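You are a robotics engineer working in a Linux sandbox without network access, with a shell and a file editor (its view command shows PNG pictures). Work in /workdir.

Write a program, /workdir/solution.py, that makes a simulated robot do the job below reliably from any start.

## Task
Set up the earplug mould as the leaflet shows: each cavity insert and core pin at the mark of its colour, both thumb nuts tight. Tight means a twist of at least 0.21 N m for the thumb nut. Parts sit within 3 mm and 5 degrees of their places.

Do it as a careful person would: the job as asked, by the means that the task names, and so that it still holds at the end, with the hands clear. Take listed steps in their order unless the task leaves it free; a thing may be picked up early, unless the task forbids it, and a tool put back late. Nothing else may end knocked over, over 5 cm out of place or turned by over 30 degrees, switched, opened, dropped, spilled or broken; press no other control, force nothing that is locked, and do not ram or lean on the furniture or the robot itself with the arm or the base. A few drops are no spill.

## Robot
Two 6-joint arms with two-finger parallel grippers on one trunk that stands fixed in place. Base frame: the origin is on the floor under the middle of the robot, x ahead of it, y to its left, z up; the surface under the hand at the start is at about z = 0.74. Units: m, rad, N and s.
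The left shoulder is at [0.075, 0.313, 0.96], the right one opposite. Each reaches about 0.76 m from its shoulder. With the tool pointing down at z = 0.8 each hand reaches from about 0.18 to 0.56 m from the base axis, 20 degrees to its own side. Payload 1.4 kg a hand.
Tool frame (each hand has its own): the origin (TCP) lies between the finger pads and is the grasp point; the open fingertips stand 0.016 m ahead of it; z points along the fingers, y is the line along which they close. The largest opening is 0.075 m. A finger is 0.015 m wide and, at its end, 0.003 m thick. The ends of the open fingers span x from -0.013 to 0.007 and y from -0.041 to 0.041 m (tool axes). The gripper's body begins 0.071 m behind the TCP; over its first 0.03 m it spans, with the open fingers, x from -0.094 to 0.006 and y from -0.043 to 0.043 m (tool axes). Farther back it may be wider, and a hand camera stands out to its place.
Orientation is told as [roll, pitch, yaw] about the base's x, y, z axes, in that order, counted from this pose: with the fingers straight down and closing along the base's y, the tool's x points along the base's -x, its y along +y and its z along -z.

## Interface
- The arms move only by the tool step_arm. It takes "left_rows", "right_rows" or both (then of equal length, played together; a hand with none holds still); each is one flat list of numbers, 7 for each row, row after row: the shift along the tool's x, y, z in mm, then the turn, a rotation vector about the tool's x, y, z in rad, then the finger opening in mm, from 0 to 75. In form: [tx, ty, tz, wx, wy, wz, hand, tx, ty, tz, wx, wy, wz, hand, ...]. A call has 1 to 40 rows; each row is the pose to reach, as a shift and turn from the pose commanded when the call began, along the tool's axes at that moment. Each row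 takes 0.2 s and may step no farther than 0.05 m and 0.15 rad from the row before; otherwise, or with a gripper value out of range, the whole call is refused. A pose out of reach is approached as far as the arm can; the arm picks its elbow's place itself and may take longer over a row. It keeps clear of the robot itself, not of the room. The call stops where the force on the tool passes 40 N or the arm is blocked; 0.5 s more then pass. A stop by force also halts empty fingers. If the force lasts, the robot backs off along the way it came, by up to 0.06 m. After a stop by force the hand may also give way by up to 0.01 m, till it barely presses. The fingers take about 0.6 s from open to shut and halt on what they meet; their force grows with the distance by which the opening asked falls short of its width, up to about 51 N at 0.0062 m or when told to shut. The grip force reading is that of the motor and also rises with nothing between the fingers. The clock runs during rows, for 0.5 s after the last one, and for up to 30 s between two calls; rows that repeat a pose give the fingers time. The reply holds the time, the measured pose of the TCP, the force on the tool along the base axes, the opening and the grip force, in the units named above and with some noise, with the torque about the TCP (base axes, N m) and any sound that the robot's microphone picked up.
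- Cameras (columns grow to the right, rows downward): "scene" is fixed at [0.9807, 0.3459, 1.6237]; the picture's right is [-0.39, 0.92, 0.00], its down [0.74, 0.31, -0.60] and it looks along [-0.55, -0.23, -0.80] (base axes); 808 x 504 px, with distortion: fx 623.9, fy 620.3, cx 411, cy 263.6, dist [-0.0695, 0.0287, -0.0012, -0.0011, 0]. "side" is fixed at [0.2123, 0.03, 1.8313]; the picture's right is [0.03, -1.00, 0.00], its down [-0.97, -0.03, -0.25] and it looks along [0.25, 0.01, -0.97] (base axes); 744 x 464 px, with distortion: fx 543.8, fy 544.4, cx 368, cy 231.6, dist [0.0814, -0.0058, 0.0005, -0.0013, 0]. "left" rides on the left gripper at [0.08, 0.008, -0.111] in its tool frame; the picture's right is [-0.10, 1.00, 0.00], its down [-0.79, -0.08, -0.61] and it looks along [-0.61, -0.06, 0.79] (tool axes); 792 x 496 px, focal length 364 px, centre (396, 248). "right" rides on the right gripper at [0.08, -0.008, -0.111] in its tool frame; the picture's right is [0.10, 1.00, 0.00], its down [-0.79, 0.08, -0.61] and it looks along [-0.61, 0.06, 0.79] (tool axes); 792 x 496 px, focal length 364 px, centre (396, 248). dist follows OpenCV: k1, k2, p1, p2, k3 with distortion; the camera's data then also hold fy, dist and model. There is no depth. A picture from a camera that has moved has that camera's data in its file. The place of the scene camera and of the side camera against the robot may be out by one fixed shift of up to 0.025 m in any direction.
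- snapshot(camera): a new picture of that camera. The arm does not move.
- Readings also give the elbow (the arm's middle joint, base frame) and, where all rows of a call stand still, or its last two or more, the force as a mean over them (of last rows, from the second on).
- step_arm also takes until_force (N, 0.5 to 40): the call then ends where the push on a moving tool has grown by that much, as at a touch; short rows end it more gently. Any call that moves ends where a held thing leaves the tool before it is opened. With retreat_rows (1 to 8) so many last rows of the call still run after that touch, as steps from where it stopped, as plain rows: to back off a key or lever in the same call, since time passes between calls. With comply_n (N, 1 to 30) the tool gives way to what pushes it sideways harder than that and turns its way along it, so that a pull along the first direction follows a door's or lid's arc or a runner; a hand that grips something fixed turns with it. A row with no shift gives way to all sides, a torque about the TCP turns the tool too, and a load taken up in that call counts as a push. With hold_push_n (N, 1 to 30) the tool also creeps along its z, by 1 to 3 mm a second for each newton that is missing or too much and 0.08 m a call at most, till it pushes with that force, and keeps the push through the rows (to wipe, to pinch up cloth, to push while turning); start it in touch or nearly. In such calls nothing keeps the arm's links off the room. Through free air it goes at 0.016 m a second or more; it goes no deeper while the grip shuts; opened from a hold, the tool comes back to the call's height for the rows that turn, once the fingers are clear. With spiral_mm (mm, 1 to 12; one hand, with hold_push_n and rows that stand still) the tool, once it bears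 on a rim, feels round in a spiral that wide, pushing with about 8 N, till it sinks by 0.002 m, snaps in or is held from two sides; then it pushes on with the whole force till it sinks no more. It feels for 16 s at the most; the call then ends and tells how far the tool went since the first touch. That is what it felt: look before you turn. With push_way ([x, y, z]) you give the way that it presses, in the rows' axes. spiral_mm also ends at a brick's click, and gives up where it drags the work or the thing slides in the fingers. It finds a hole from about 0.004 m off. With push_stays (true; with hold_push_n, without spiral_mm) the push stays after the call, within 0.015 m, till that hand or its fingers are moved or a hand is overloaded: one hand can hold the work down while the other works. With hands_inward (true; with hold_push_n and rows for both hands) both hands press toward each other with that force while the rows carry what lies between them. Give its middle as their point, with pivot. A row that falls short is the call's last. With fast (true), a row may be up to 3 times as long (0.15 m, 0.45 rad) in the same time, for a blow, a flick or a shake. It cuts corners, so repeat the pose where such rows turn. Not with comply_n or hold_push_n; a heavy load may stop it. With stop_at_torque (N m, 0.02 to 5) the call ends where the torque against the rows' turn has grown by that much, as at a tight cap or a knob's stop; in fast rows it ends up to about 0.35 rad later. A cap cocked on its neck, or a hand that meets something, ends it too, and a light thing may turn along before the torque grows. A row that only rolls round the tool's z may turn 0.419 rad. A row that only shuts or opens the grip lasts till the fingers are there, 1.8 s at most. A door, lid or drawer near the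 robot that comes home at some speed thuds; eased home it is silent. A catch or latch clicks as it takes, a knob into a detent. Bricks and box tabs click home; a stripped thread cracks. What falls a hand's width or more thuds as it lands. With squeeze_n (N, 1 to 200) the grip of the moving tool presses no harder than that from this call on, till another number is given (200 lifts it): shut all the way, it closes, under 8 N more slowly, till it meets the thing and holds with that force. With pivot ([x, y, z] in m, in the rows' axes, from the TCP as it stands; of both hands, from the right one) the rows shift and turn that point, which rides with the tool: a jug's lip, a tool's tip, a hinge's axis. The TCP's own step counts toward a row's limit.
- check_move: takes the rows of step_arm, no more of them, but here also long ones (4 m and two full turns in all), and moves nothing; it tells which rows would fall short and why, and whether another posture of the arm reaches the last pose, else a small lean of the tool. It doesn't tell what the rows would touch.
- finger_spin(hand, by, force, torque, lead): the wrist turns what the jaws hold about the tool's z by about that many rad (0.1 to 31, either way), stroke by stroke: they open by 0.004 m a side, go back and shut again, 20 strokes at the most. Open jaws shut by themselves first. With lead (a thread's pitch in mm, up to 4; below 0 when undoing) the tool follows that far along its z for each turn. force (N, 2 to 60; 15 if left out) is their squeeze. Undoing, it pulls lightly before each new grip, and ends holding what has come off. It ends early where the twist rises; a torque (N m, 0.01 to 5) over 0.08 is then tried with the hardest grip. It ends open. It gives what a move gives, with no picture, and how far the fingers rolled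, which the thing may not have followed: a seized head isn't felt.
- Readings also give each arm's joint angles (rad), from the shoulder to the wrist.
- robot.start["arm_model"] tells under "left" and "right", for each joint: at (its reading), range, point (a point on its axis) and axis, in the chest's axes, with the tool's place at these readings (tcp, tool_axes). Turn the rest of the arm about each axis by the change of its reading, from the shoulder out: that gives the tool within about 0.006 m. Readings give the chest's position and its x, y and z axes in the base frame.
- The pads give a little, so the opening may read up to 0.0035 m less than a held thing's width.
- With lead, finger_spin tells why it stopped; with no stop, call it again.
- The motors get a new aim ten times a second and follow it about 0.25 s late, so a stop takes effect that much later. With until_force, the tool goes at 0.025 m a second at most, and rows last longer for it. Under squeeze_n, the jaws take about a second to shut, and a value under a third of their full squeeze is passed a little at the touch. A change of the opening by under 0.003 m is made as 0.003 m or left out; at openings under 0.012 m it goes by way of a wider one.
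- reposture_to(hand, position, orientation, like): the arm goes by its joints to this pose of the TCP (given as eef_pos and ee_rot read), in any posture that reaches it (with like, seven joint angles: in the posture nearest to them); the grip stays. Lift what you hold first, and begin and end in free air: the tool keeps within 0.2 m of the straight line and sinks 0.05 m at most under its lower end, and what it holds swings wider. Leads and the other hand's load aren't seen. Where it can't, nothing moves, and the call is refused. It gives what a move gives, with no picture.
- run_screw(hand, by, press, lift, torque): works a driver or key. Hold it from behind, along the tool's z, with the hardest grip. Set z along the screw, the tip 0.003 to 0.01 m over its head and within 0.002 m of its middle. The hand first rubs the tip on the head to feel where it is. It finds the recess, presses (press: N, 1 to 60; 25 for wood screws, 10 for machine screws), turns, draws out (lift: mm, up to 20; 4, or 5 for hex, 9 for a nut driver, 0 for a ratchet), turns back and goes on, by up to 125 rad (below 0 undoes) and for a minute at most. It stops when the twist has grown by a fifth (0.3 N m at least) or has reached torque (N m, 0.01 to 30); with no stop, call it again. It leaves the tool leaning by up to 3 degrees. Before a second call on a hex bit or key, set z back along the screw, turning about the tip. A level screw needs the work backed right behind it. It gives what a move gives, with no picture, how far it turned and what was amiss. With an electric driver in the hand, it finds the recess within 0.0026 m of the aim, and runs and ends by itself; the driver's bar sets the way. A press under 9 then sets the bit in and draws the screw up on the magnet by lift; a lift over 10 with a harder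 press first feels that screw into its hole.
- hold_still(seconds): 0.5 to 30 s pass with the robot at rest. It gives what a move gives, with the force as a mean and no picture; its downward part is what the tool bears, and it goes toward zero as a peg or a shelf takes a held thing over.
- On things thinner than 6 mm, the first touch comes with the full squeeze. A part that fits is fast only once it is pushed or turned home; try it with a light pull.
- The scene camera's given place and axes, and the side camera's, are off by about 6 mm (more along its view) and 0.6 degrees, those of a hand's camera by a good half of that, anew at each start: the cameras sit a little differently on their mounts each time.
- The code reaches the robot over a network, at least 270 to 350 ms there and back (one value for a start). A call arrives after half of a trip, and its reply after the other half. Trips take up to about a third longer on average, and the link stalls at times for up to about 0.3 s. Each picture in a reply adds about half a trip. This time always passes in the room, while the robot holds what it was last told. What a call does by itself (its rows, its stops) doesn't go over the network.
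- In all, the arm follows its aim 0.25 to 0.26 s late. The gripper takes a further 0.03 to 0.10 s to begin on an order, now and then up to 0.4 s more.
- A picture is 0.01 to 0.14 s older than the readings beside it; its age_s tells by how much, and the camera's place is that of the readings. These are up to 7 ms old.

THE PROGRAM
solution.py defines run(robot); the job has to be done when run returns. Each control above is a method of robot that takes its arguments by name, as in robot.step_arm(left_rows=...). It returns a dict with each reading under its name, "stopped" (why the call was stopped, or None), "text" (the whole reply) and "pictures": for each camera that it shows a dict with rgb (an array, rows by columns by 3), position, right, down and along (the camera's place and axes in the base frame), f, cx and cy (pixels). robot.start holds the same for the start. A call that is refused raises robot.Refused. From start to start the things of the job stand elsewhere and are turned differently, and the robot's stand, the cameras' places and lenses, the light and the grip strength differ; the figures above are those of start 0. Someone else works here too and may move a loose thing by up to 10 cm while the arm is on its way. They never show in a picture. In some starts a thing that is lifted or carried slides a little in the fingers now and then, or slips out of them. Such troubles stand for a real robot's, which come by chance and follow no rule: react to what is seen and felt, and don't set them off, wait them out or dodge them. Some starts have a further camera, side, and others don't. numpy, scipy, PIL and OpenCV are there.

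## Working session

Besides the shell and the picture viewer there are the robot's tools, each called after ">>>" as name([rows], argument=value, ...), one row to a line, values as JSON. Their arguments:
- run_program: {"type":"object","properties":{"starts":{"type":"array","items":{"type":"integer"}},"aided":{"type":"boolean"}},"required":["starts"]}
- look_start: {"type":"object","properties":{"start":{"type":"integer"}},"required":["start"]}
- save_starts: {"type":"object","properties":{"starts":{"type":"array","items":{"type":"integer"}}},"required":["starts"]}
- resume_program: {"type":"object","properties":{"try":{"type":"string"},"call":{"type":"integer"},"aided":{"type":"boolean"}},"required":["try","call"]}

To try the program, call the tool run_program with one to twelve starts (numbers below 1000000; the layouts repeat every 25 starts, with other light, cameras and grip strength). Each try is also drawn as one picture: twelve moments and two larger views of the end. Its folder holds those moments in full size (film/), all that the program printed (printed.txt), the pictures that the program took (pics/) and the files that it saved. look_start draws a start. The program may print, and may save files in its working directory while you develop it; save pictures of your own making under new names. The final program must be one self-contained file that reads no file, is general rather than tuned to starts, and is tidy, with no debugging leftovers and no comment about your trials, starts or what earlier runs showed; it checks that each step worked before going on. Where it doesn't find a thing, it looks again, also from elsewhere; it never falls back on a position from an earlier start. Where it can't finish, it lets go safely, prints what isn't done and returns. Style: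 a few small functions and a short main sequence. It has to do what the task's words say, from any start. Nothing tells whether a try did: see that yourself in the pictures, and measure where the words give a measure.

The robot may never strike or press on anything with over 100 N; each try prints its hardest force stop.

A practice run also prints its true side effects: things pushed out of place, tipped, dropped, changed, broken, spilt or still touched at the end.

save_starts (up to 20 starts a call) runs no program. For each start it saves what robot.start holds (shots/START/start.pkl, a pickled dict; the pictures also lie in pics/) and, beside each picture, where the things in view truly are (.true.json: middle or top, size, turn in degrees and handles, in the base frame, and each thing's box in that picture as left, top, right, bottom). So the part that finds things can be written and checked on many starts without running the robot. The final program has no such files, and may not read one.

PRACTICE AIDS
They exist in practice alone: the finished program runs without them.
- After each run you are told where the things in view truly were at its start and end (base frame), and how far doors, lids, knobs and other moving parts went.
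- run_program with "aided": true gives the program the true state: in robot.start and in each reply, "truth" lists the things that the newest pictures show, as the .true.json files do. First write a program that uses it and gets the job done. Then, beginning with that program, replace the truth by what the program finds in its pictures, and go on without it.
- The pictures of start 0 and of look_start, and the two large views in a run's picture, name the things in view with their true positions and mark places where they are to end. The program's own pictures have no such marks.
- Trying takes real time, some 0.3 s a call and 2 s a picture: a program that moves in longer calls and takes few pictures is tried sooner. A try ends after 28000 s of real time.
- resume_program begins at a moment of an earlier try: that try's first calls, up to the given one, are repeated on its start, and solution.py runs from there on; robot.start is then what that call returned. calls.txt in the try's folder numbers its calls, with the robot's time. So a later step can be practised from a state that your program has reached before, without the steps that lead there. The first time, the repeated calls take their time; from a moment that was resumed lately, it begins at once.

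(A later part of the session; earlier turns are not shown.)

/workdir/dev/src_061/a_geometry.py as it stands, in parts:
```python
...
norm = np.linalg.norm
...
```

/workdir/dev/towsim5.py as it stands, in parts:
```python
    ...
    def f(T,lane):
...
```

>>> run_program(starts=[214,216,218,219,220,221,224,223,202,212])

```text
start 214: the program ran to its end; ended at 1881 s after 924 calls; force stops 0; side effects: none; picture: runs/061_start214/film.png
truly, at the start (base frame, m): mould bolster middle [0.556, 0.039, 0.773], turned 168.0 degrees; cavity insert middle [0.449, 0.288, 0.758], turned -90.0 degrees; core pin middle [0.569, 0.272, 0.764], turned -90.0 degrees; cavity insert middle [0.45, 0.384, 0.758], turned -90.0 degrees; core pin middle [0.524, 0.272, 0.764], turned -90.0 degrees; cavity insert middle [0.449, 0.24, 0.758], turned -90.0 degrees; core pin middle [0.57, 0.352, 0.764], turned -90.0 degrees; cavity insert middle [0.45, 0.336, 0.758], turned -90.0 degrees; core pin middle [0.525, 0.352, 0.764], turned -90.0 degrees; mould lid plate middle [0.567, -0.151, 0.761], turned -89.0 degrees; filling nozzle middle [0.467, -0.153, 0.76], turned -89.0 degrees; thumb nut middle [0.465, -0.093, 0.752], turned -89.0 degrees; thumb nut middle [0.383, -0.296, 0.748], turned -172.0 degrees; plate tray middle [0.517, -0.152, 0.748], turned -89.0 degrees; insert tray middle [0.504, 0.312, 0.754], turned -90.0 degrees
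truly, at the end (base frame, m): mould bolster middle [0.284, -0.054, 0.773], turned 94.0 degrees; cavity insert middle [0.289, -0.102, 0.768], turned -109.0 degrees; core pin middle [0.289, -0.102, 0.788], turned -147.0 degrees; cavity insert middle [0.286, -0.07, 0.768], turned -173.0 degrees; core pin middle [0.286, -0.07, 0.788], turned 114.0 degrees; cavity insert middle [0.284, -0.038, 0.768], turned 101.0 degrees; core pin middle [0.285, -0.038, 0.788], turned 175.0 degrees; cavity insert middle [0.283, -0.006, 0.768], turned 177.0 degrees; core pin middle [0.283, -0.006, 0.788], turned 105.0 degrees; mould lid plate middle [0.28, -0.055, 0.787], turned 94.0 degrees; filling nozzle middle [0.263, -0.056, 0.798], turned -47.0 degrees; thumb nut middle [0.274, 0.033, 0.8], turned -90.0 degrees; thumb nut middle [0.285, -0.142, 0.8], turned -173.0 degrees; insert tray middle [0.505, 0.312, 0.754], turned -90.0 degrees; plate tray middle [0.517, -0.152, 0.748], turned -89.0 degrees
thumb nut tight: the wrist reads 0.47 N m
thumb nut tight: the wrist reads 0.44 N m
the mould is set up

start 216: the program ran to its end; ended at 1842 s after 910 calls; force stops 0; side effects: none; picture: runs/061_start216/film.png
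truly, at the start (base frame, m): mould bolster middle [0.547, 0.083, 0.773], turned -60.0 degrees; cavity insert middle [0.449, 0.312, 0.758], turned -93.0 degrees; core pin middle [0.567, 0.289, 0.764], turned -93.0 degrees; cavity insert middle [0.454, 0.407, 0.758], turned -93.0 degrees; core pin middle [0.523, 0.291, 0.764], turned -93.0 degrees; cavity insert middle [0.446, 0.264, 0.758], turned -93.0 degrees; core pin middle [0.572, 0.369, 0.764], turned -93.0 degrees; cavity insert middle [0.451, 0.359, 0.758], turned -93.0 degrees; core pin middle [0.527, 0.371, 0.764], turned -93.0 degrees; mould lid plate middle [0.57, -0.165, 0.761], turned -90.0 degrees; filling nozzle middle [0.47, -0.165, 0.76], turned -90.0 degrees; thumb nut middle [0.47, -0.105, 0.752], turned -90.0 degrees; thumb nut middle [0.451, -0.322, 0.748], turned -14.0 degrees; plate tray middle [0.52, -0.165, 0.748], turned -90.0 degrees; insert tray middle [0.505, 0.332, 0.754], turned -93.0 degrees
truly, at the end (base frame, m): mould bolster middle [0.297, -0.042, 0.773], turned -84.0 degrees; cavity insert middle [0.29, 0.005, 0.768], turned -128.0 degrees; core pin middle [0.29, 0.005, 0.788], turned 115.0 degrees; cavity insert middle [0.293, -0.027, 0.768], turned -164.0 degrees; core pin middle [0.293, -0.027, 0.788], turned -157.0 degrees; cavity insert middle [0.296, -0.058, 0.768], turned -145.0 degrees; core pin middle [0.296, -0.059, 0.788], turned 142.0 degrees; cavity insert middle [0.3, -0.09, 0.768], turned -172.0 degrees; core pin middle [0.3, -0.09, 0.788], turned -151.0 degrees; mould lid plate middle [0.301, -0.042, 0.787], turned -84.0 degrees; filling nozzle middle [0.318, -0.04, 0.798], turned -81.0 degrees; thumb nut middle [0.309, -0.129, 0.8], turned -103.0 degrees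; thumb nut middle [0.292, 0.046, 0.8], turned -14.0 degrees; insert tray middle [0.505, 0.332, 0.754], turned -93.0 degrees; plate tray middle [0.52, -0.165, 0.748], turned -90.0 degrees
thumb nut tight: the wrist reads 0.50 N m
thumb nut tight: the wrist reads 0.45 N m
the mould is set up

start 218: the program ran to its end; ended at 2000 s after 962 calls; force stops 0; side effects: none; picture: runs/061_start218/film.png
truly, at the start (base frame, m): mould bolster middle [0.506, 0.028, 0.773], turned -179.0 degrees; cavity insert middle [0.457, 0.251, 0.758], turned -94.0 degrees; core pin middle [0.576, 0.227, 0.764], turned -94.0 degrees; cavity insert middle [0.464, 0.347, 0.758], turned -94.0 degrees; core pin middle [0.531, 0.23, 0.764], turned -94.0 degrees; cavity insert middle [0.454, 0.203, 0.758], turned -94.0 degrees; core pin middle [0.581, 0.307, 0.764], turned -94.0 degrees; cavity insert middle [0.461, 0.299, 0.758], turned -94.0 degrees; core pin middle [0.537, 0.31, 0.764], turned -94.0 degrees; mould lid plate middle [0.532, -0.19, 0.761], turned -90.0 degrees; filling nozzle middle [0.432, -0.19, 0.76], turned -90.0 degrees; thumb nut middle [0.432, -0.13, 0.752], turned -90.0 degrees; thumb nut middle [0.485, -0.369, 0.748], turned -22.0 degrees; insert tray middle [0.514, 0.271, 0.754], turned -94.0 degrees; plate tray middle [0.482, -0.19, 0.748], turned -90.0 degrees
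truly, at the end (base frame, m): mould bolster middle [0.292, -0.052, 0.773], turned -88.0 degrees; cavity insert middle [0.289, -0.004, 0.768], turned -119.0 degrees; core pin middle [0.289, -0.005, 0.788], turned 176.0 degrees; cavity insert middle [0.29, -0.036, 0.768], turned 162.0 degrees; core pin middle [0.29, -0.037, 0.788], turned 119.0 degrees; cavity insert middle [0.291, -0.069, 0.768], turned 146.0 degrees; core pin middle [0.291, -0.069, 0.788], turned -175.0 degrees; cavity insert middle [0.292, -0.101, 0.768], turned -155.0 degrees; core pin middle [0.292, -0.101, 0.788], turned -169.0 degrees; mould lid plate middle [0.296, -0.053, 0.787], turned -89.0 degrees; filling nozzle middle [0.313, -0.052, 0.798], turned 18.0 degrees; thumb nut middle [0.294, 0.036, 0.8], turned -104.0 degrees; thumb nut middle [0.298, -0.14, 0.8], turned -19.0 degrees; insert tray middle [0.514, 0.271, 0.754], turned -94.0 degrees; plate tray middle [0.482, -0.19, 0.748], turned -90.0 degrees
thumb nut tight: the wrist reads 0.50 N m
thumb nut tight: the wrist reads 0.47 N m
the mould is set up

start 219: the program ran to its end; ended at 1944 s after 948 calls; force stops 0; side effects: none; picture: runs/061_start219/film.png
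truly, at the start (base frame, m): mould bolster middle [0.549, 0.036, 0.773], turned 3.0 degrees; cavity insert middle [0.459, 0.326, 0.758], turned -96.0 degrees; core pin middle [0.577, 0.298, 0.764], turned -96.0 degrees; cavity insert middle [0.469, 0.421, 0.758], turned -96.0 degrees; core pin middle [0.532, 0.302, 0.764], turned -96.0 degrees; cavity insert middle [0.454, 0.278, 0.758], turned -96.0 degrees; core pin middle [0.585, 0.377, 0.764], turned -96.0 degrees; cavity insert middle [0.464, 0.374, 0.758], turned -96.0 degrees; core pin middle [0.54, 0.382, 0.764], turned -96.0 degrees; mould lid plate middle [0.57, -0.165, 0.761], turned -90.0 degrees; filling nozzle middle [0.47, -0.165, 0.76], turned -90.0 degrees; thumb nut middle [0.47, -0.105, 0.752], turned -90.0 degrees; thumb nut middle [0.485, -0.326, 0.748], turned -43.0 degrees; plate tray middle [0.52, -0.165, 0.748], turned -90.0 degrees; insert tray middle [0.516, 0.344, 0.754], turned -96.0 degrees
truly, at the end (base frame, m): mould bolster middle [0.293, -0.054, 0.773], turned 93.0 degrees; cavity insert middle [0.298, -0.102, 0.768], turned -139.0 degrees; core pin middle [0.298, -0.103, 0.788], turned 144.0 degrees; cavity insert middle [0.296, -0.07, 0.768], turned -180.0 degrees; core pin middle [0.296, -0.071, 0.788], turned -156.0 degrees; cavity insert middle [0.294, -0.038, 0.768], turned 171.0 degrees; core pin middle [0.295, -0.039, 0.788], turned 100.0 degrees; cavity insert middle [0.294, -0.006, 0.768], turned 171.0 degrees; core pin middle [0.294, -0.007, 0.788], turned 172.0 degrees; mould lid plate middle [0.289, -0.055, 0.787], turned 93.0 degrees; filling nozzle middle [0.272, -0.055, 0.798], turned -5.0 degrees; thumb nut middle [0.285, 0.034, 0.8], turned -108.0 degrees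; thumb nut middle [0.293, -0.142, 0.8], turned -63.0 degrees; insert tray middle [0.516, 0.344, 0.754], turned -96.0 degrees; plate tray middle [0.52, -0.165, 0.748], turned -90.0 degrees
thumb nut tight: the wrist reads 0.43 N m
thumb nut tight: the wrist reads 0.50 N m
the mould is set up

start 220: the program ran to its end; ended at 1841 s after 921 calls; force stops 0; side effects: none; picture: runs/061_start220/film.png
truly, at the start (base frame, m): mould bolster middle [0.473, -0.006, 0.773], turned -175.0 degrees; cavity insert middle [0.464, 0.201, 0.758], turned -88.0 degrees; core pin middle [0.584, 0.189, 0.764], turned -88.0 degrees; cavity insert middle [0.461, 0.297, 0.758], turned -88.0 degrees; core pin middle [0.539, 0.187, 0.764], turned -88.0 degrees; cavity insert middle [0.465, 0.153, 0.758], turned -88.0 degrees; core pin middle [0.582, 0.269, 0.764], turned -88.0 degrees; cavity insert middle [0.462, 0.249, 0.758], turned -88.0 degrees; core pin middle [0.537, 0.267, 0.764], turned -88.0 degrees; mould lid plate middle [0.541, -0.244, 0.761], turned -91.0 degrees; filling nozzle middle [0.441, -0.242, 0.76], turned -91.0 degrees; thumb nut middle [0.442, -0.182, 0.752], turned -91.0 degrees; thumb nut middle [0.43, -0.324, 0.752], turned 9.0 degrees; plate tray middle [0.491, -0.243, 0.748], turned -91.0 degrees; insert tray middle [0.518, 0.227, 0.754], turned -88.0 degrees
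truly, at the end (base frame, m): mould bolster middle [0.304, -0.006, 0.773], turned -89.0 degrees; cavity insert middle [0.301, 0.042, 0.768], turned -124.0 degrees; core pin middle [0.301, 0.042, 0.788], turned -25.0 degrees; cavity insert middle [0.301, 0.01, 0.768], turned -140.0 degrees; core pin middle [0.302, 0.01, 0.788], turned -137.0 degrees; cavity insert middle [0.302, -0.022, 0.768], turned -124.0 degrees; core pin middle [0.303, -0.022, 0.788], turned 161.0 degrees; cavity insert middle [0.303, -0.055, 0.768], turned -148.0 degrees; core pin middle [0.303, -0.054, 0.788], turned -160.0 degrees; mould lid plate middle [0.308, -0.006, 0.787], turned -89.0 degrees; filling nozzle middle [0.325, -0.006, 0.798], turned -9.0 degrees; thumb nut middle [0.309, -0.094, 0.8], turned -90.0 degrees; thumb nut middle [0.306, 0.082, 0.8], turned 18.0 degrees; plate tray middle [0.491, -0.243, 0.748], turned -91.0 degrees; insert tray middle [0.518, 0.227, 0.754], turned -88.0 degrees
trouble: the right arm stopped in row 2 (right hand): the arm was blocked; the commanded pose is now the measured one
thumb nut tight: the wrist reads 0.50 N m
thumb nut tight: the wrist reads 0.49 N m
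the mould is set up

start 221: the program ran to its end; ended at 2158 s after 1041 calls; force stops 0; side effects: none; picture: runs/061_start221/film.png
truly, at the start (base frame, m): mould bolster middle [0.498, 0.105, 0.773], turned 37.0 degrees; cavity insert middle [0.449, 0.308, 0.758], turned -90.0 degrees; core pin middle [0.569, 0.292, 0.764], turned -90.0 degrees; cavity insert middle [0.449, 0.404, 0.758], turned -90.0 degrees; core pin middle [0.524, 0.292, 0.764], turned -90.0 degrees; cavity insert middle [0.449, 0.26, 0.758], turned -90.0 degrees; core pin middle [0.569, 0.372, 0.764], turned -90.0 degrees; cavity insert middle [0.449, 0.356, 0.758], turned -90.0 degrees; core pin middle [0.524, 0.372, 0.764], turned -90.0 degrees; mould lid plate middle [0.561, -0.159, 0.761], turned -85.0 degrees; filling nozzle middle [0.461, -0.167, 0.76], turned -85.0 degrees; thumb nut middle [0.456, -0.107, 0.752], turned -85.0 degrees; thumb nut middle [0.452, -0.239, 0.752], turned -50.0 degrees; plate tray middle [0.511, -0.163, 0.748], turned -85.0 degrees; insert tray middle [0.504, 0.332, 0.754], turned -90.0 degrees
truly, at the end (base frame, m): mould bolster middle [0.283, -0.062, 0.773], turned 97.0 degrees; cavity insert middle [0.291, -0.109, 0.768], turned 149.0 degrees; core pin middle [0.291, -0.11, 0.788], turned 122.0 degrees; cavity insert middle [0.287, -0.078, 0.768], turned 167.0 degrees; core pin middle [0.287, -0.079, 0.788], turned -157.0 degrees; cavity insert middle [0.283, -0.046, 0.768], turned -180.0 degrees; core pin middle [0.283, -0.046, 0.788], turned 126.0 degrees; cavity insert middle [0.279, -0.014, 0.768], turned 177.0 degrees; core pin middle [0.279, -0.015, 0.788], turned 167.0 degrees; mould lid plate middle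 [0.279, -0.063, 0.787], turned 97.0 degrees; filling nozzle middle [0.262, -0.065, 0.798], turned 21.0 degrees; thumb nut middle [0.268, 0.025, 0.8], turned -86.0 degrees; thumb nut middle [0.29, -0.15, 0.8], turned -23.0 degrees; insert tray middle [0.504, 0.332, 0.754], turned -90.0 degrees; plate tray middle [0.511, -0.163, 0.748], turned -85.0 degrees
trouble: the lid does not go down over the studs
trouble: the right arm stopped in row 10 (right hand): the held thing left the tool; the commanded pose is now the measured one
thumb nut tight: the wrist reads 0.46 N m
thumb nut tight: the wrist reads 0.46 N m
the mould is set up

start 224: the program ran to its end; ended at 1945 s after 966 calls; force stops 0; side effects: none; picture: runs/061_start224/film.png
truly, at the start (base frame, m): mould bolster middle [0.491, 0.08, 0.773], turned -150.0 degrees; cavity insert middle [0.461, 0.297, 0.758], turned -91.0 degrees; core pin middle [0.581, 0.279, 0.764], turned -91.0 degrees; cavity insert middle [0.463, 0.393, 0.758], turned -91.0 degrees; core pin middle [0.536, 0.28, 0.764], turned -91.0 degrees; cavity insert middle [0.46, 0.249, 0.758], turned -91.0 degrees; core pin middle [0.582, 0.359, 0.764], turned -91.0 degrees; cavity insert middle [0.462, 0.345, 0.758], turned -91.0 degrees; core pin middle [0.537, 0.36, 0.764], turned -91.0 degrees; mould lid plate middle [0.564, -0.14, 0.761], turned -81.0 degrees; filling nozzle middle [0.465, -0.155, 0.76], turned -81.0 degrees; thumb nut middle [0.456, -0.095, 0.752], turned -81.0 degrees; thumb nut middle [0.487, -0.311, 0.748], turned -103.0 degrees; insert tray middle [0.516, 0.32, 0.754], turned -91.0 degrees; plate tray middle [0.514, -0.147, 0.748], turned -81.0 degrees
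truly, at the end (base frame, m): mould bolster middle [0.289, -0.057, 0.773], turned -87.0 degrees; cavity insert middle [0.284, -0.009, 0.768], turned -127.0 degrees; core pin middle [0.285, -0.01, 0.788], turned -143.0 degrees; cavity insert middle [0.287, -0.041, 0.768], turned 127.0 degrees; core pin middle [0.287, -0.042, 0.788], turned 174.0 degrees; cavity insert middle [0.288, -0.074, 0.768], turned -143.0 degrees; core pin middle [0.289, -0.074, 0.788], turned 112.0 degrees; cavity insert middle [0.29, -0.105, 0.768], turned -160.0 degrees; core pin middle [0.29, -0.106, 0.788], turned 150.0 degrees; mould lid plate middle [0.294, -0.057, 0.787], turned -87.0 degrees; filling nozzle middle [0.311, -0.056, 0.798], turned -48.0 degrees; thumb nut middle [0.288, 0.031, 0.8], turned -95.0 degrees; thumb nut middle [0.298, -0.145, 0.8], turned -91.0 degrees; insert tray middle [0.516, 0.32, 0.754], turned -91.0 degrees; plate tray middle [0.514, -0.147, 0.748], turned -81.0 degrees
thumb nut tight: the wrist reads 0.52 N m
thumb nut tight: the wrist reads 0.47 N m
the mould is set up

start 223: the program ran to its end; ended at 1916 s after 982 calls; force stops 0; side effects: none; picture: runs/061_start223/film.png
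truly, at the start (base frame, m): mould bolster middle [0.54, 0.124, 0.773], turned 7.0 degrees; cavity insert middle [0.502, 0.281, 0.758], turned -88.0 degrees; core pin middle [0.623, 0.269, 0.764], turned -88.0 degrees; cavity insert middle [0.499, 0.377, 0.758], turned -88.0 degrees; core pin middle [0.578, 0.267, 0.764], turned -88.0 degrees; cavity insert middle [0.504, 0.233, 0.758], turned -88.0 degrees; core pin middle [0.62, 0.349, 0.764], turned -88.0 degrees; cavity insert middle [0.501, 0.329, 0.758], turned -88.0 degrees; core pin middle [0.575, 0.347, 0.764], turned -88.0 degrees; mould lid plate middle [0.617, -0.159, 0.761], turned -87.0 degrees; filling nozzle middle [0.517, -0.165, 0.76], turned -87.0 degrees; thumb nut middle [0.514, -0.105, 0.752], turned -87.0 degrees; thumb nut middle [0.528, -0.251, 0.752], turned -15.0 degrees; insert tray middle [0.557, 0.307, 0.754], turned -88.0 degrees; plate tray middle [0.567, -0.162, 0.748], turned -87.0 degrees
truly, at the end (base frame, m): mould bolster middle [0.309, -0.056, 0.773], turned 94.0 degrees; cavity insert middle [0.314, -0.104, 0.768], turned -152.0 degrees; core pin middle [0.315, -0.104, 0.788], turned 172.0 degrees; cavity insert middle [0.313, -0.072, 0.768], turned 162.0 degrees; core pin middle [0.313, -0.072, 0.788], turned -39.0 degrees; cavity insert middle [0.31, -0.039, 0.768], turned 177.0 degrees; core pin middle [0.311, -0.04, 0.788], turned 162.0 degrees; cavity insert middle [0.308, -0.007, 0.768], turned -174.0 degrees; core pin middle [0.308, -0.008, 0.788], turned 124.0 degrees; mould lid plate middle [0.305, -0.056, 0.787], turned 94.0 degrees; filling nozzle middle [0.289, -0.058, 0.798], turned -47.0 degrees; thumb nut middle [0.299, 0.032, 0.8], turned -98.0 degrees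; thumb nut middle [0.311, -0.144, 0.8], turned -2.0 degrees; insert tray middle [0.557, 0.307, 0.754], turned -88.0 degrees; plate tray middle [0.567, -0.162, 0.748], turned -87.0 degrees
thumb nut tight: the wrist reads 0.56 N m
thumb nut tight: the wrist reads 0.49 N m
the mould is set up

start 202: the program ran to its end; ended at 1852 s after 924 calls; force stops 0; side effects: none; picture: runs/061_start202/film.png
truly, at the start (base frame, m): mould bolster middle [0.542, -0.019, 0.773], turned -12.0 degrees; cavity insert middle [0.448, 0.207, 0.758], turned -92.0 degrees; core pin middle [0.568, 0.186, 0.764], turned -92.0 degrees; cavity insert middle [0.452, 0.303, 0.758], turned -92.0 degrees; core pin middle [0.523, 0.188, 0.764], turned -92.0 degrees; cavity insert middle [0.446, 0.159, 0.758], turned -92.0 degrees; core pin middle [0.571, 0.266, 0.764], turned -92.0 degrees; cavity insert middle [0.45, 0.255, 0.758], turned -92.0 degrees; core pin middle [0.526, 0.268, 0.764], turned -92.0 degrees; mould lid plate middle [0.568, -0.242, 0.761], turned -91.0 degrees; filling nozzle middle [0.468, -0.24, 0.76], turned -91.0 degrees; thumb nut middle [0.47, -0.179, 0.752], turned -91.0 degrees; thumb nut middle [0.479, -0.36, 0.75], turned -159.0 degrees; plate tray middle [0.518, -0.24, 0.748], turned -91.0 degrees; insert tray middle [0.504, 0.229, 0.754], turned -92.0 degrees
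truly, at the end (base frame, m): mould bolster middle [0.279, 0.016, 0.773], turned 93.0 degrees; cavity insert middle [0.284, -0.032, 0.768], turned 176.0 degrees; core pin middle [0.285, -0.032, 0.788], turned 156.0 degrees; cavity insert middle [0.282, 0.0, 0.768], turned 147.0 degrees; core pin middle [0.283, 0.0, 0.788], turned -31.0 degrees; cavity insert middle [0.28, 0.031, 0.768], turned -153.0 degrees; core pin middle [0.281, 0.031, 0.788], turned -167.0 degrees; cavity insert middle [0.279, 0.064, 0.768], turned 169.0 degrees; core pin middle [0.279, 0.063, 0.788], turned -34.0 degrees; mould lid plate middle [0.276, 0.015, 0.787], turned 93.0 degrees; filling nozzle middle [0.259, 0.014, 0.798], turned 24.0 degrees; thumb nut middle [0.28, -0.072, 0.8], turned -106.0 degrees; thumb nut middle [0.271, 0.103, 0.8], turned -132.0 degrees; plate tray middle [0.518, -0.24, 0.748], turned -91.0 degrees; insert tray middle [0.504, 0.229, 0.754], turned -92.0 degrees
thumb nut tight: the wrist reads 0.53 N m
thumb nut tight: the wrist reads 0.47 N m
the mould is set up

start 212: the program ran to its end; ended at 2070 s after 1053 calls; force stops 0; side effects: none; picture: runs/061_start212/film.png
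truly, at the start (base frame, m): mould bolster middle [0.535, -0.005, 0.773], turned 25.0 degrees; cavity insert middle [0.457, 0.237, 0.758], turned -94.0 degrees; core pin middle [0.576, 0.213, 0.764], turned -94.0 degrees; cavity insert middle [0.464, 0.333, 0.758], turned -94.0 degrees; core pin middle [0.531, 0.216, 0.764], turned -94.0 degrees; cavity insert middle [0.454, 0.189, 0.758], turned -94.0 degrees; core pin middle [0.581, 0.293, 0.764], turned -94.0 degrees; cavity insert middle [0.461, 0.285, 0.758], turned -94.0 degrees; core pin middle [0.537, 0.296, 0.764], turned -94.0 degrees; mould lid plate middle [0.563, -0.214, 0.761], turned -87.0 degrees; filling nozzle middle [0.463, -0.219, 0.76], turned -87.0 degrees; thumb nut middle [0.46, -0.159, 0.752], turned -87.0 degrees; thumb nut middle [0.472, -0.368, 0.748], turned 169.0 degrees; plate tray middle [0.513, -0.217, 0.748], turned -87.0 degrees; insert tray middle [0.514, 0.257, 0.754], turned -94.0 degrees
truly, at the end (base frame, m): mould bolster middle [0.295, -0.056, 0.773], turned 85.0 degrees; cavity insert middle [0.292, -0.104, 0.768], turned -104.0 degrees; core pin middle [0.293, -0.104, 0.788], turned -162.0 degrees; cavity insert middle [0.296, -0.072, 0.768], turned 162.0 degrees; core pin middle [0.296, -0.072, 0.788], turned -133.0 degrees; cavity insert middle [0.298, -0.04, 0.768], turned -175.0 degrees; core pin middle [0.299, -0.04, 0.788], turned 120.0 degrees; cavity insert middle [0.301, -0.008, 0.768], turned 144.0 degrees; core pin middle [0.302, -0.008, 0.788], turned -177.0 degrees; mould lid plate middle [0.291, -0.055, 0.787], turned 85.0 degrees; filling nozzle middle [0.275, -0.054, 0.798], turned 23.0 degrees; thumb nut middle [0.298, 0.032, 0.8], turned -86.0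 degrees; thumb nut middle [0.283, -0.143, 0.8], turned 155.0 degrees; insert tray middle [0.514, 0.257, 0.754], turned -94.0 degrees; plate tray middle [0.513, -0.217, 0.748], turned -87.0 degrees
thumb nut tight: the wrist reads 0.53 N m
trouble: the right arm stopped in row 8 (right hand): the held thing left the tool; the commanded pose is now the measured one
thumb nut tight: the wrist reads 0.48 N m
the mould is set up
```

View /workdir/runs/061_start221/film.png

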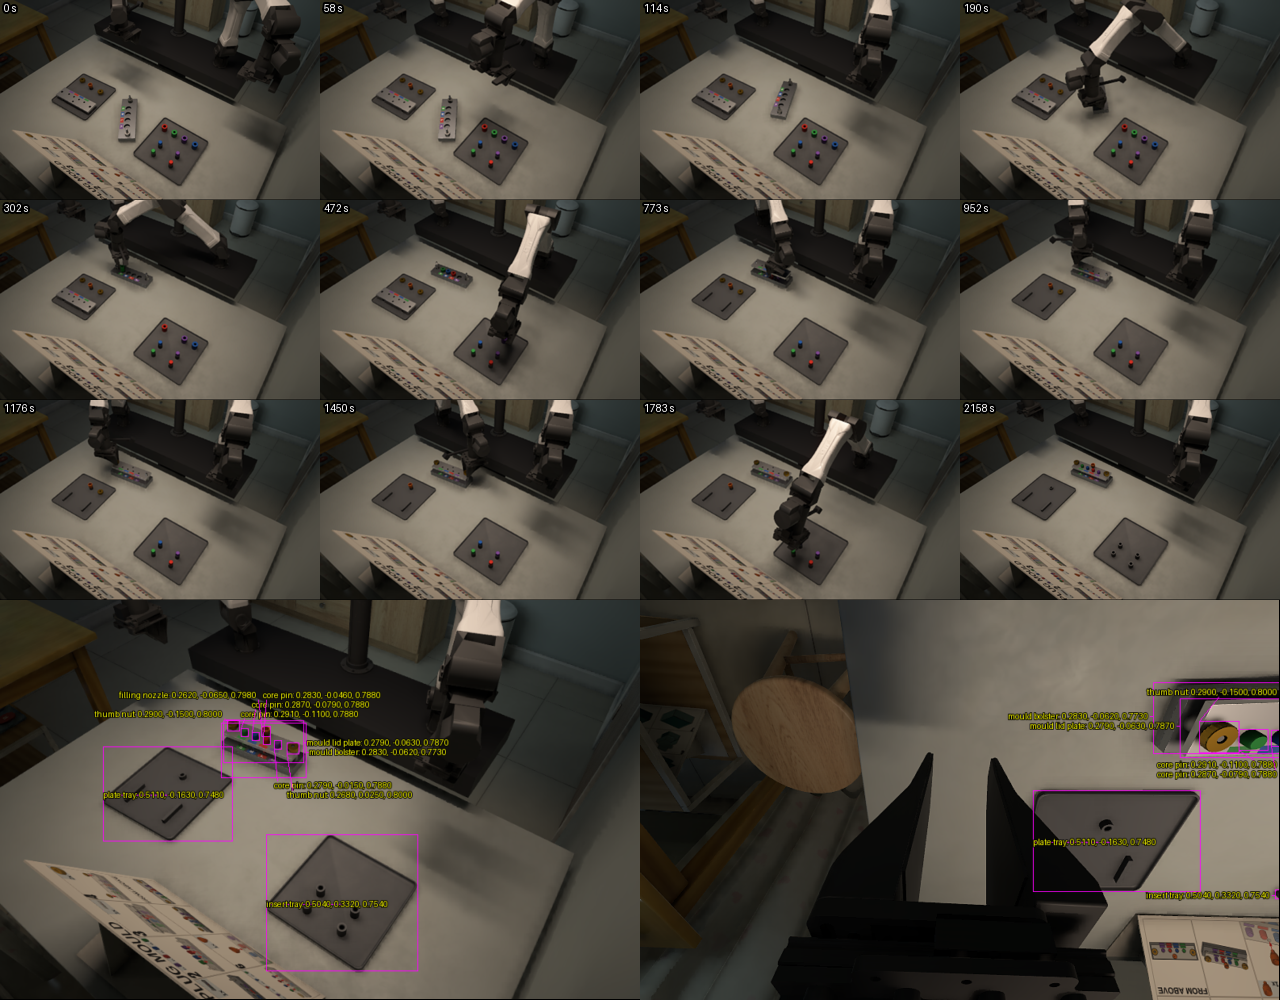

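```bash
cd /workdir; cat > /tmp/meas.py <<'EOF'
import numpy as np
# bolster x y yaw | insert,pin x4 (green, blue, red, purple) | lid (+yaw) | nozzle | nuts
D={214:"284 -54 94|289 -102 289 -102 286 -70 286 -70 284 -38 285 -38 283 -6 283 -6|280 -55 94|263 -56|274 33 285 -142",
216:"297 -42 -84|290 5 290 5 293 -27 293 -27 296 -58 296 -59 300 -90 300 -90|301 -42 -84|318 -40|309 -129 292 46",
218:"292 -52 -88|289 -4 289 -5 290 -36 290 -37 291 -69 291 -69 292 -101 292 -101|296 -53 -89|313 -52|294 36 298 -140",
219:"293 -54 93|298 -102 298 -103 296 -70 296 -71 294 -38 295 -39 294 -6 294 -7|289 -55 93|272 -55|285 34 293 -142",
220:"304 -6 -89|301 42 301 42 301 10 302 10 302 -22 303 -22 303 -55 303 -54|308 -6 -89|325 -6|309 -94 306 82",
221:"283 -62 97|291 -109 291 -110 287 -78 287 -79 283 -46 283 -46 279 -14 279 -15|279 -63 97|262 -65|268 25 290 -150",
224:"289 -57 -87|284 -9 285 -10 287 -41 287 -42 288 -74 289 -74 290 -105 290 -106|294 -57 -87|311 -56|288 31 298 -145",
223:"309 -56 94|314 -104 315 -104 313 -72 313 -72 310 -39 311 -40 308 -7 308 -8|305 -56 94|289 -58|299 32 311 -144",
202:"279 16 93|284 -32 285 -32 282 0 283 0 280 31 281 31 279 64 279 63|276 15 93|259 14|280 -72 271 103",
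212:"295 -56 85|292 -104 293 -104 296 -72 296 -72 298 -40 299 -40 301 -8 302 -8|291 -55 85|275 -54|298 32 283 -143"}
for s,t in D.items():
    b,r,l,n,u=[np.array(x.split(),float) for x in t.split('|')]
    a=np.radians(b[2]); R=np.array([[np.cos(a),-np.sin(a)],[np.sin(a),np.cos(a)]]); loc=lambda p:(p.reshape(-1,2)-b[:2])@R
    e=np.linalg.norm(loc(r)-[(x,-2) for x in (-48,-16,16,48) for _ in (0,1)],axis=1)
    un=loc(u); eu=np.linalg.norm(np.c_[abs(un[:,0])-88,un[:,1]-4],axis=1)
    print(s,'inserts/pins %.1f lid %.1f (%.0f deg) nozzle %.1f nuts %.1f'%(e.max(),np.linalg.norm(loc(l[:2])-(0,4)),l[2]-b[2],np.linalg.norm(loc(n)-(0,21)),eu.max()))
EOF
python3 /tmp/meas.py; grep -n -i -E "left the tool|blocked|thud|crack" runs/061_start2{21,12,20}/calls.txt | cut -c1-260; head -c 600 runs/061_start221/calls.txt
```

```text
214 inserts/pins 1.1 lid 0.7 (0 deg) nozzle 0.5 nuts 1.2
216 inserts/pins 1.1 lid 0.4 (0 deg) nozzle 0.2 nuts 1.2
218 inserts/pins 1.1 lid 1.1 (-1 deg) nozzle 0.7 nuts 1.1
219 inserts/pins 1.8 lid 0.8 (0 deg) nozzle 0.1 nuts 0.7
220 inserts/pins 1.0 lid 0.1 (0 deg) nozzle 0.4 nuts 0.5
221 inserts/pins 1.4 lid 0.5 (0 deg) nozzle 0.5 nuts 0.3
224 inserts/pins 1.5 lid 1.0 (0 deg) nozzle 1.0 nuts 0.5
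223 inserts/pins 1.1 lid 0.3 (0 deg) nozzle 1.1 nuts 0.5
202 inserts/pins 1.5 lid 1.3 (0 deg) nozzle 1.3 nuts 0.9
212 inserts/pins 0.9 lid 0.7 (0 deg) nozzle 0.9 nuts 0.7
1 3.8 s step_arm
2 4.1 s snapshot
3 4.7 s snapshot
4 5.3 s snapshot
5 9.6 s step_arm
6 9.9 s snapshot
7 13.2 s step_arm
8 13.6 s snapshot
9 17.3 s step_arm
10 17.6 s snapshot
11 20.9 s step_arm
12 21.3 s snapshot
13 26.2 s step_arm
14 26.6 s snapshot
15 30.5 s step_arm
16 35.4 s step_arm
17 35.7 s snapshot
18 36.3 s snapshot
19 36.9 s snapshot
20 40.6 s step_arm
21 41.0 s snapshot
22 44.6 s step_arm
23 45.0 s snapshot
24 49.7 s step_arm
25 50.0 s snapshot
26 53.7 s step_arm
27 54.1 s snapshot
28 58.4 s step_arm
29 58.7 s snapshot
30 62.7 s step_arm
31 68.0 s step_arm
32 68.4 s snapshot
33 74.6
```

```bash
cd /workdir; cat > /tmp/last.py <<'EOF'
import glob,cv2,numpy as np
ims=[]
for run in sorted(glob.glob('runs/061_*')):
    fs=sorted((f for f in glob.glob(run+'/pics/*.png') if f.endswith(('left.png','right.png'))),key=lambda f:int(f.split('/')[-1].split('_')[0]))
    im=cv2.imread(fs[-1])[20:330,150:650]; im=np.clip(im*(150/np.percentile(im,70)),0,255).astype(np.uint8).copy()
    cv2.putText(im,run[-3:],(5,25),0,0.8,(0,255,255),2); ims.append(im)
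ims+= [ims[0]*0]*2
cv2.imwrite('view/a.png',np.vstack([np.hstack(ims[i:i+3]) for i in range(0,12,3)]))
for s in ('221','212'):
    run='runs/061_start'+s
    fs=sorted((f for f in glob.glob(run+'/pics/*.png') if f.endswith(('left.png','right.png'))),key=lambda f:int(f.split('/')[-1].split('_')[0]))
    print(s,' '.join(f.split('/')[-1][:-4].replace('_left','l').replace('_right','r') for f in fs[78:150]))
EOF
python3 /tmp/last.py; grep -n reposture runs/061_start2{21,12,20}/calls.txt
```

```text
221 280l 284l 287l 291l 295r 297r 299r 301r 304r 307r 310r 312r 334r 356r 379r 408r 410r 424r 426r 428r 430r 432r 434r 447r 449r 450r 452r 454r 456r 458r 460r 463r 465r 468r 470r 472r 479r 482r 486r 488r 491r 507r 522r 537r 553r 568r 583r 597r 612r 626r 641r 655r 682r 684r 686r 688r 690r 692r 696r 698r 700r 702r 704r 707r 713r 717r 719r 722r 735r 751r 766r 780r
212 292l 294l 297l 299l 301l 304l 306l 308l 311l 313l 319l 323l 327l 331r 333r 335r 337r 341r 344r 347r 349r 373r 390r 392r 394r 396r 398r 400r 403r 405r 407r 410r 412r 416r 419r 423r 425r 428r 444r 460r 473r 487r 501r 516r 530r 543r 557r 572r 586r 602r 621r 639r 658r 676r 687r 690r 692r 694r 696r 698r 700r 705r 716r 718r 719r 721r 723r 726r 728r 730r 736r 738r
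runs/061_start221/calls.txt:354:354 789.1 s reposture_to
runs/061_start221/calls.txt:357:357 793.7 s reposture_to
runs/061_start221/calls.txt:390:390 858.1 s reposture_to
runs/061_start221/calls.txt:394:394 864.5 s reposture_to
runs/061_start212/calls.txt:651:651 1288.8 s reposture_to
runs/061_start212/calls.txt:655:655 1294.5 s reposture_to
runs/061_start220/calls.txt:45:45 91.9 s reposture_to
runs/061_start220/calls.txt:49:49 98.8 s reposture_to
```

View /workdir/view/a.png

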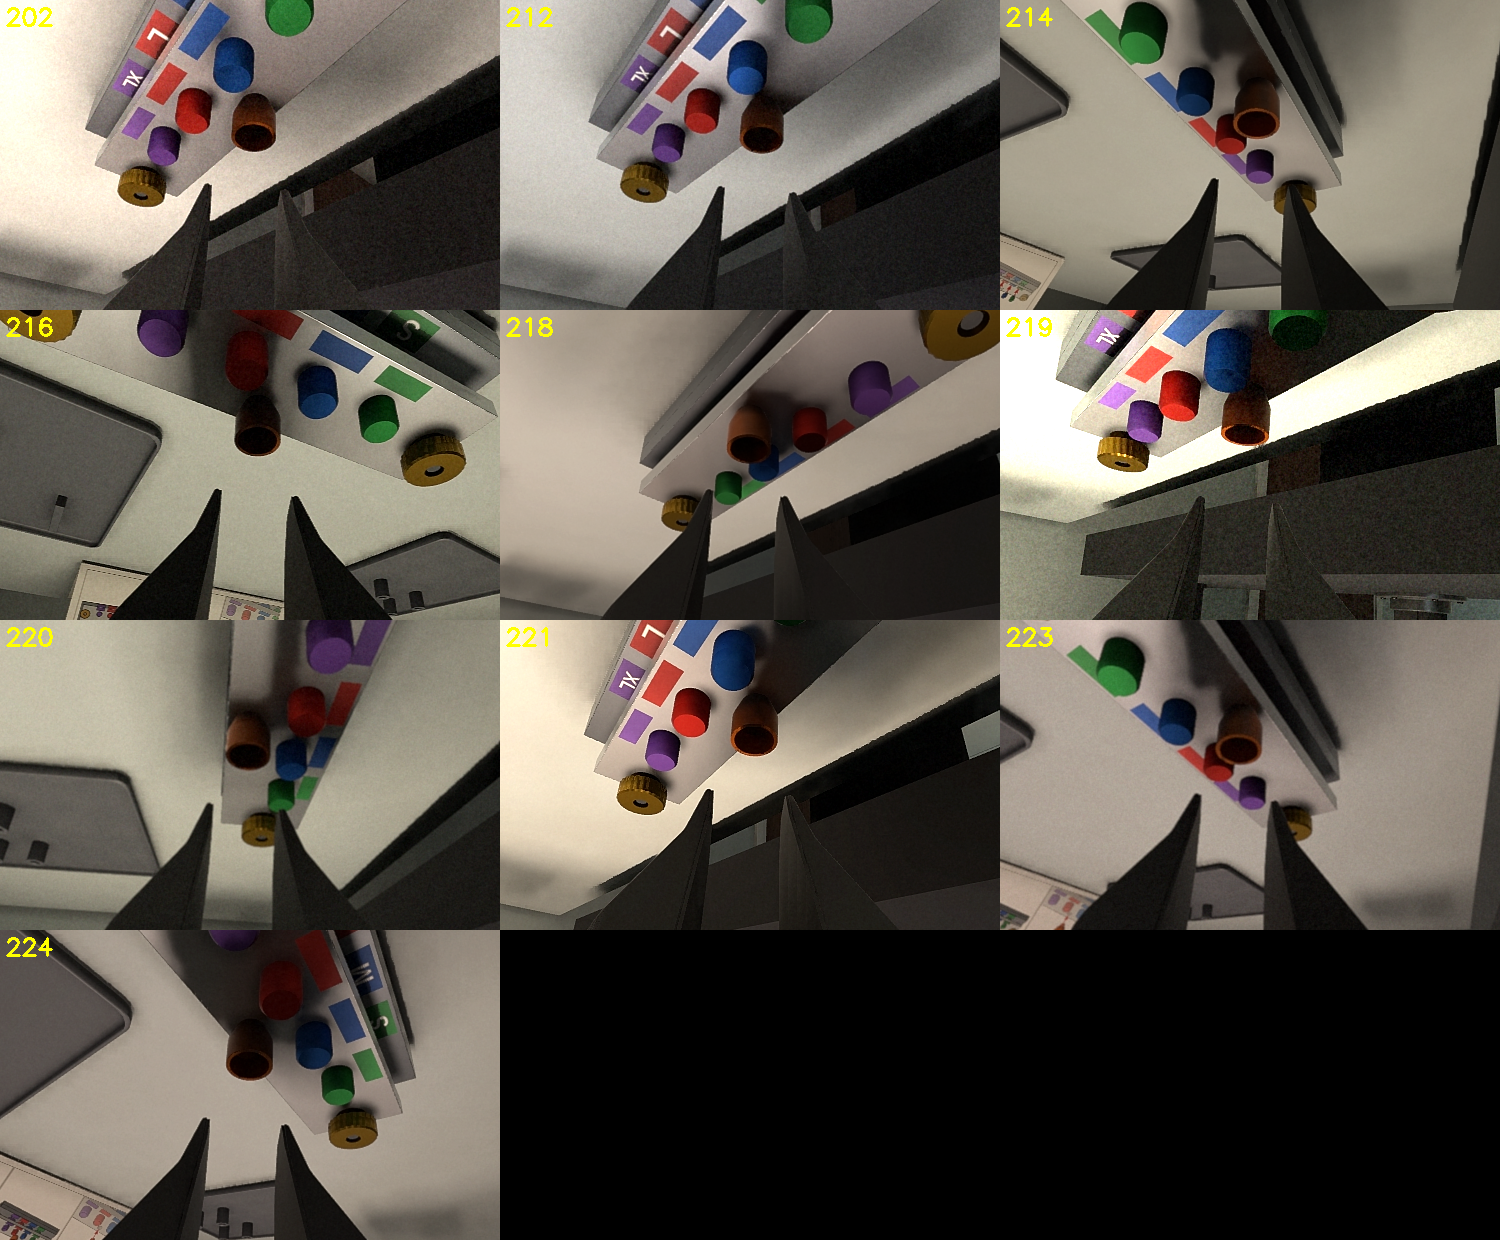

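```bash
cd /workdir; cat > /tmp/l2.py <<'EOF'
import glob,cv2,numpy as np
ims=[]
for s,ns in (('221',(312,379,410,424,426,428,430,432,434)),('212',(676,687,690,692,696,698,705,716,719))):
    for n in ns:
        im=cv2.imread(glob.glob(f'runs/061_start{s}/pics/{n}_right.png')[0]); im=cv2.resize(im,None,fx=.55,fy=.55,interpolation=cv2.INTER_AREA)
        im=np.clip(im*(150/np.percentile(im,75)),0,255).astype(np.uint8).copy(); cv2.putText(im,f'{s} {n}',(5,20),0,0.6,(0,255,255),2); ims.append(im)
cv2.imwrite('view/a.png',np.vstack([np.hstack(ims[i:i+3]) for i in range(0,18,3)]))
EOF
python3 /tmp/l2.py
```

```text
(no output)
```

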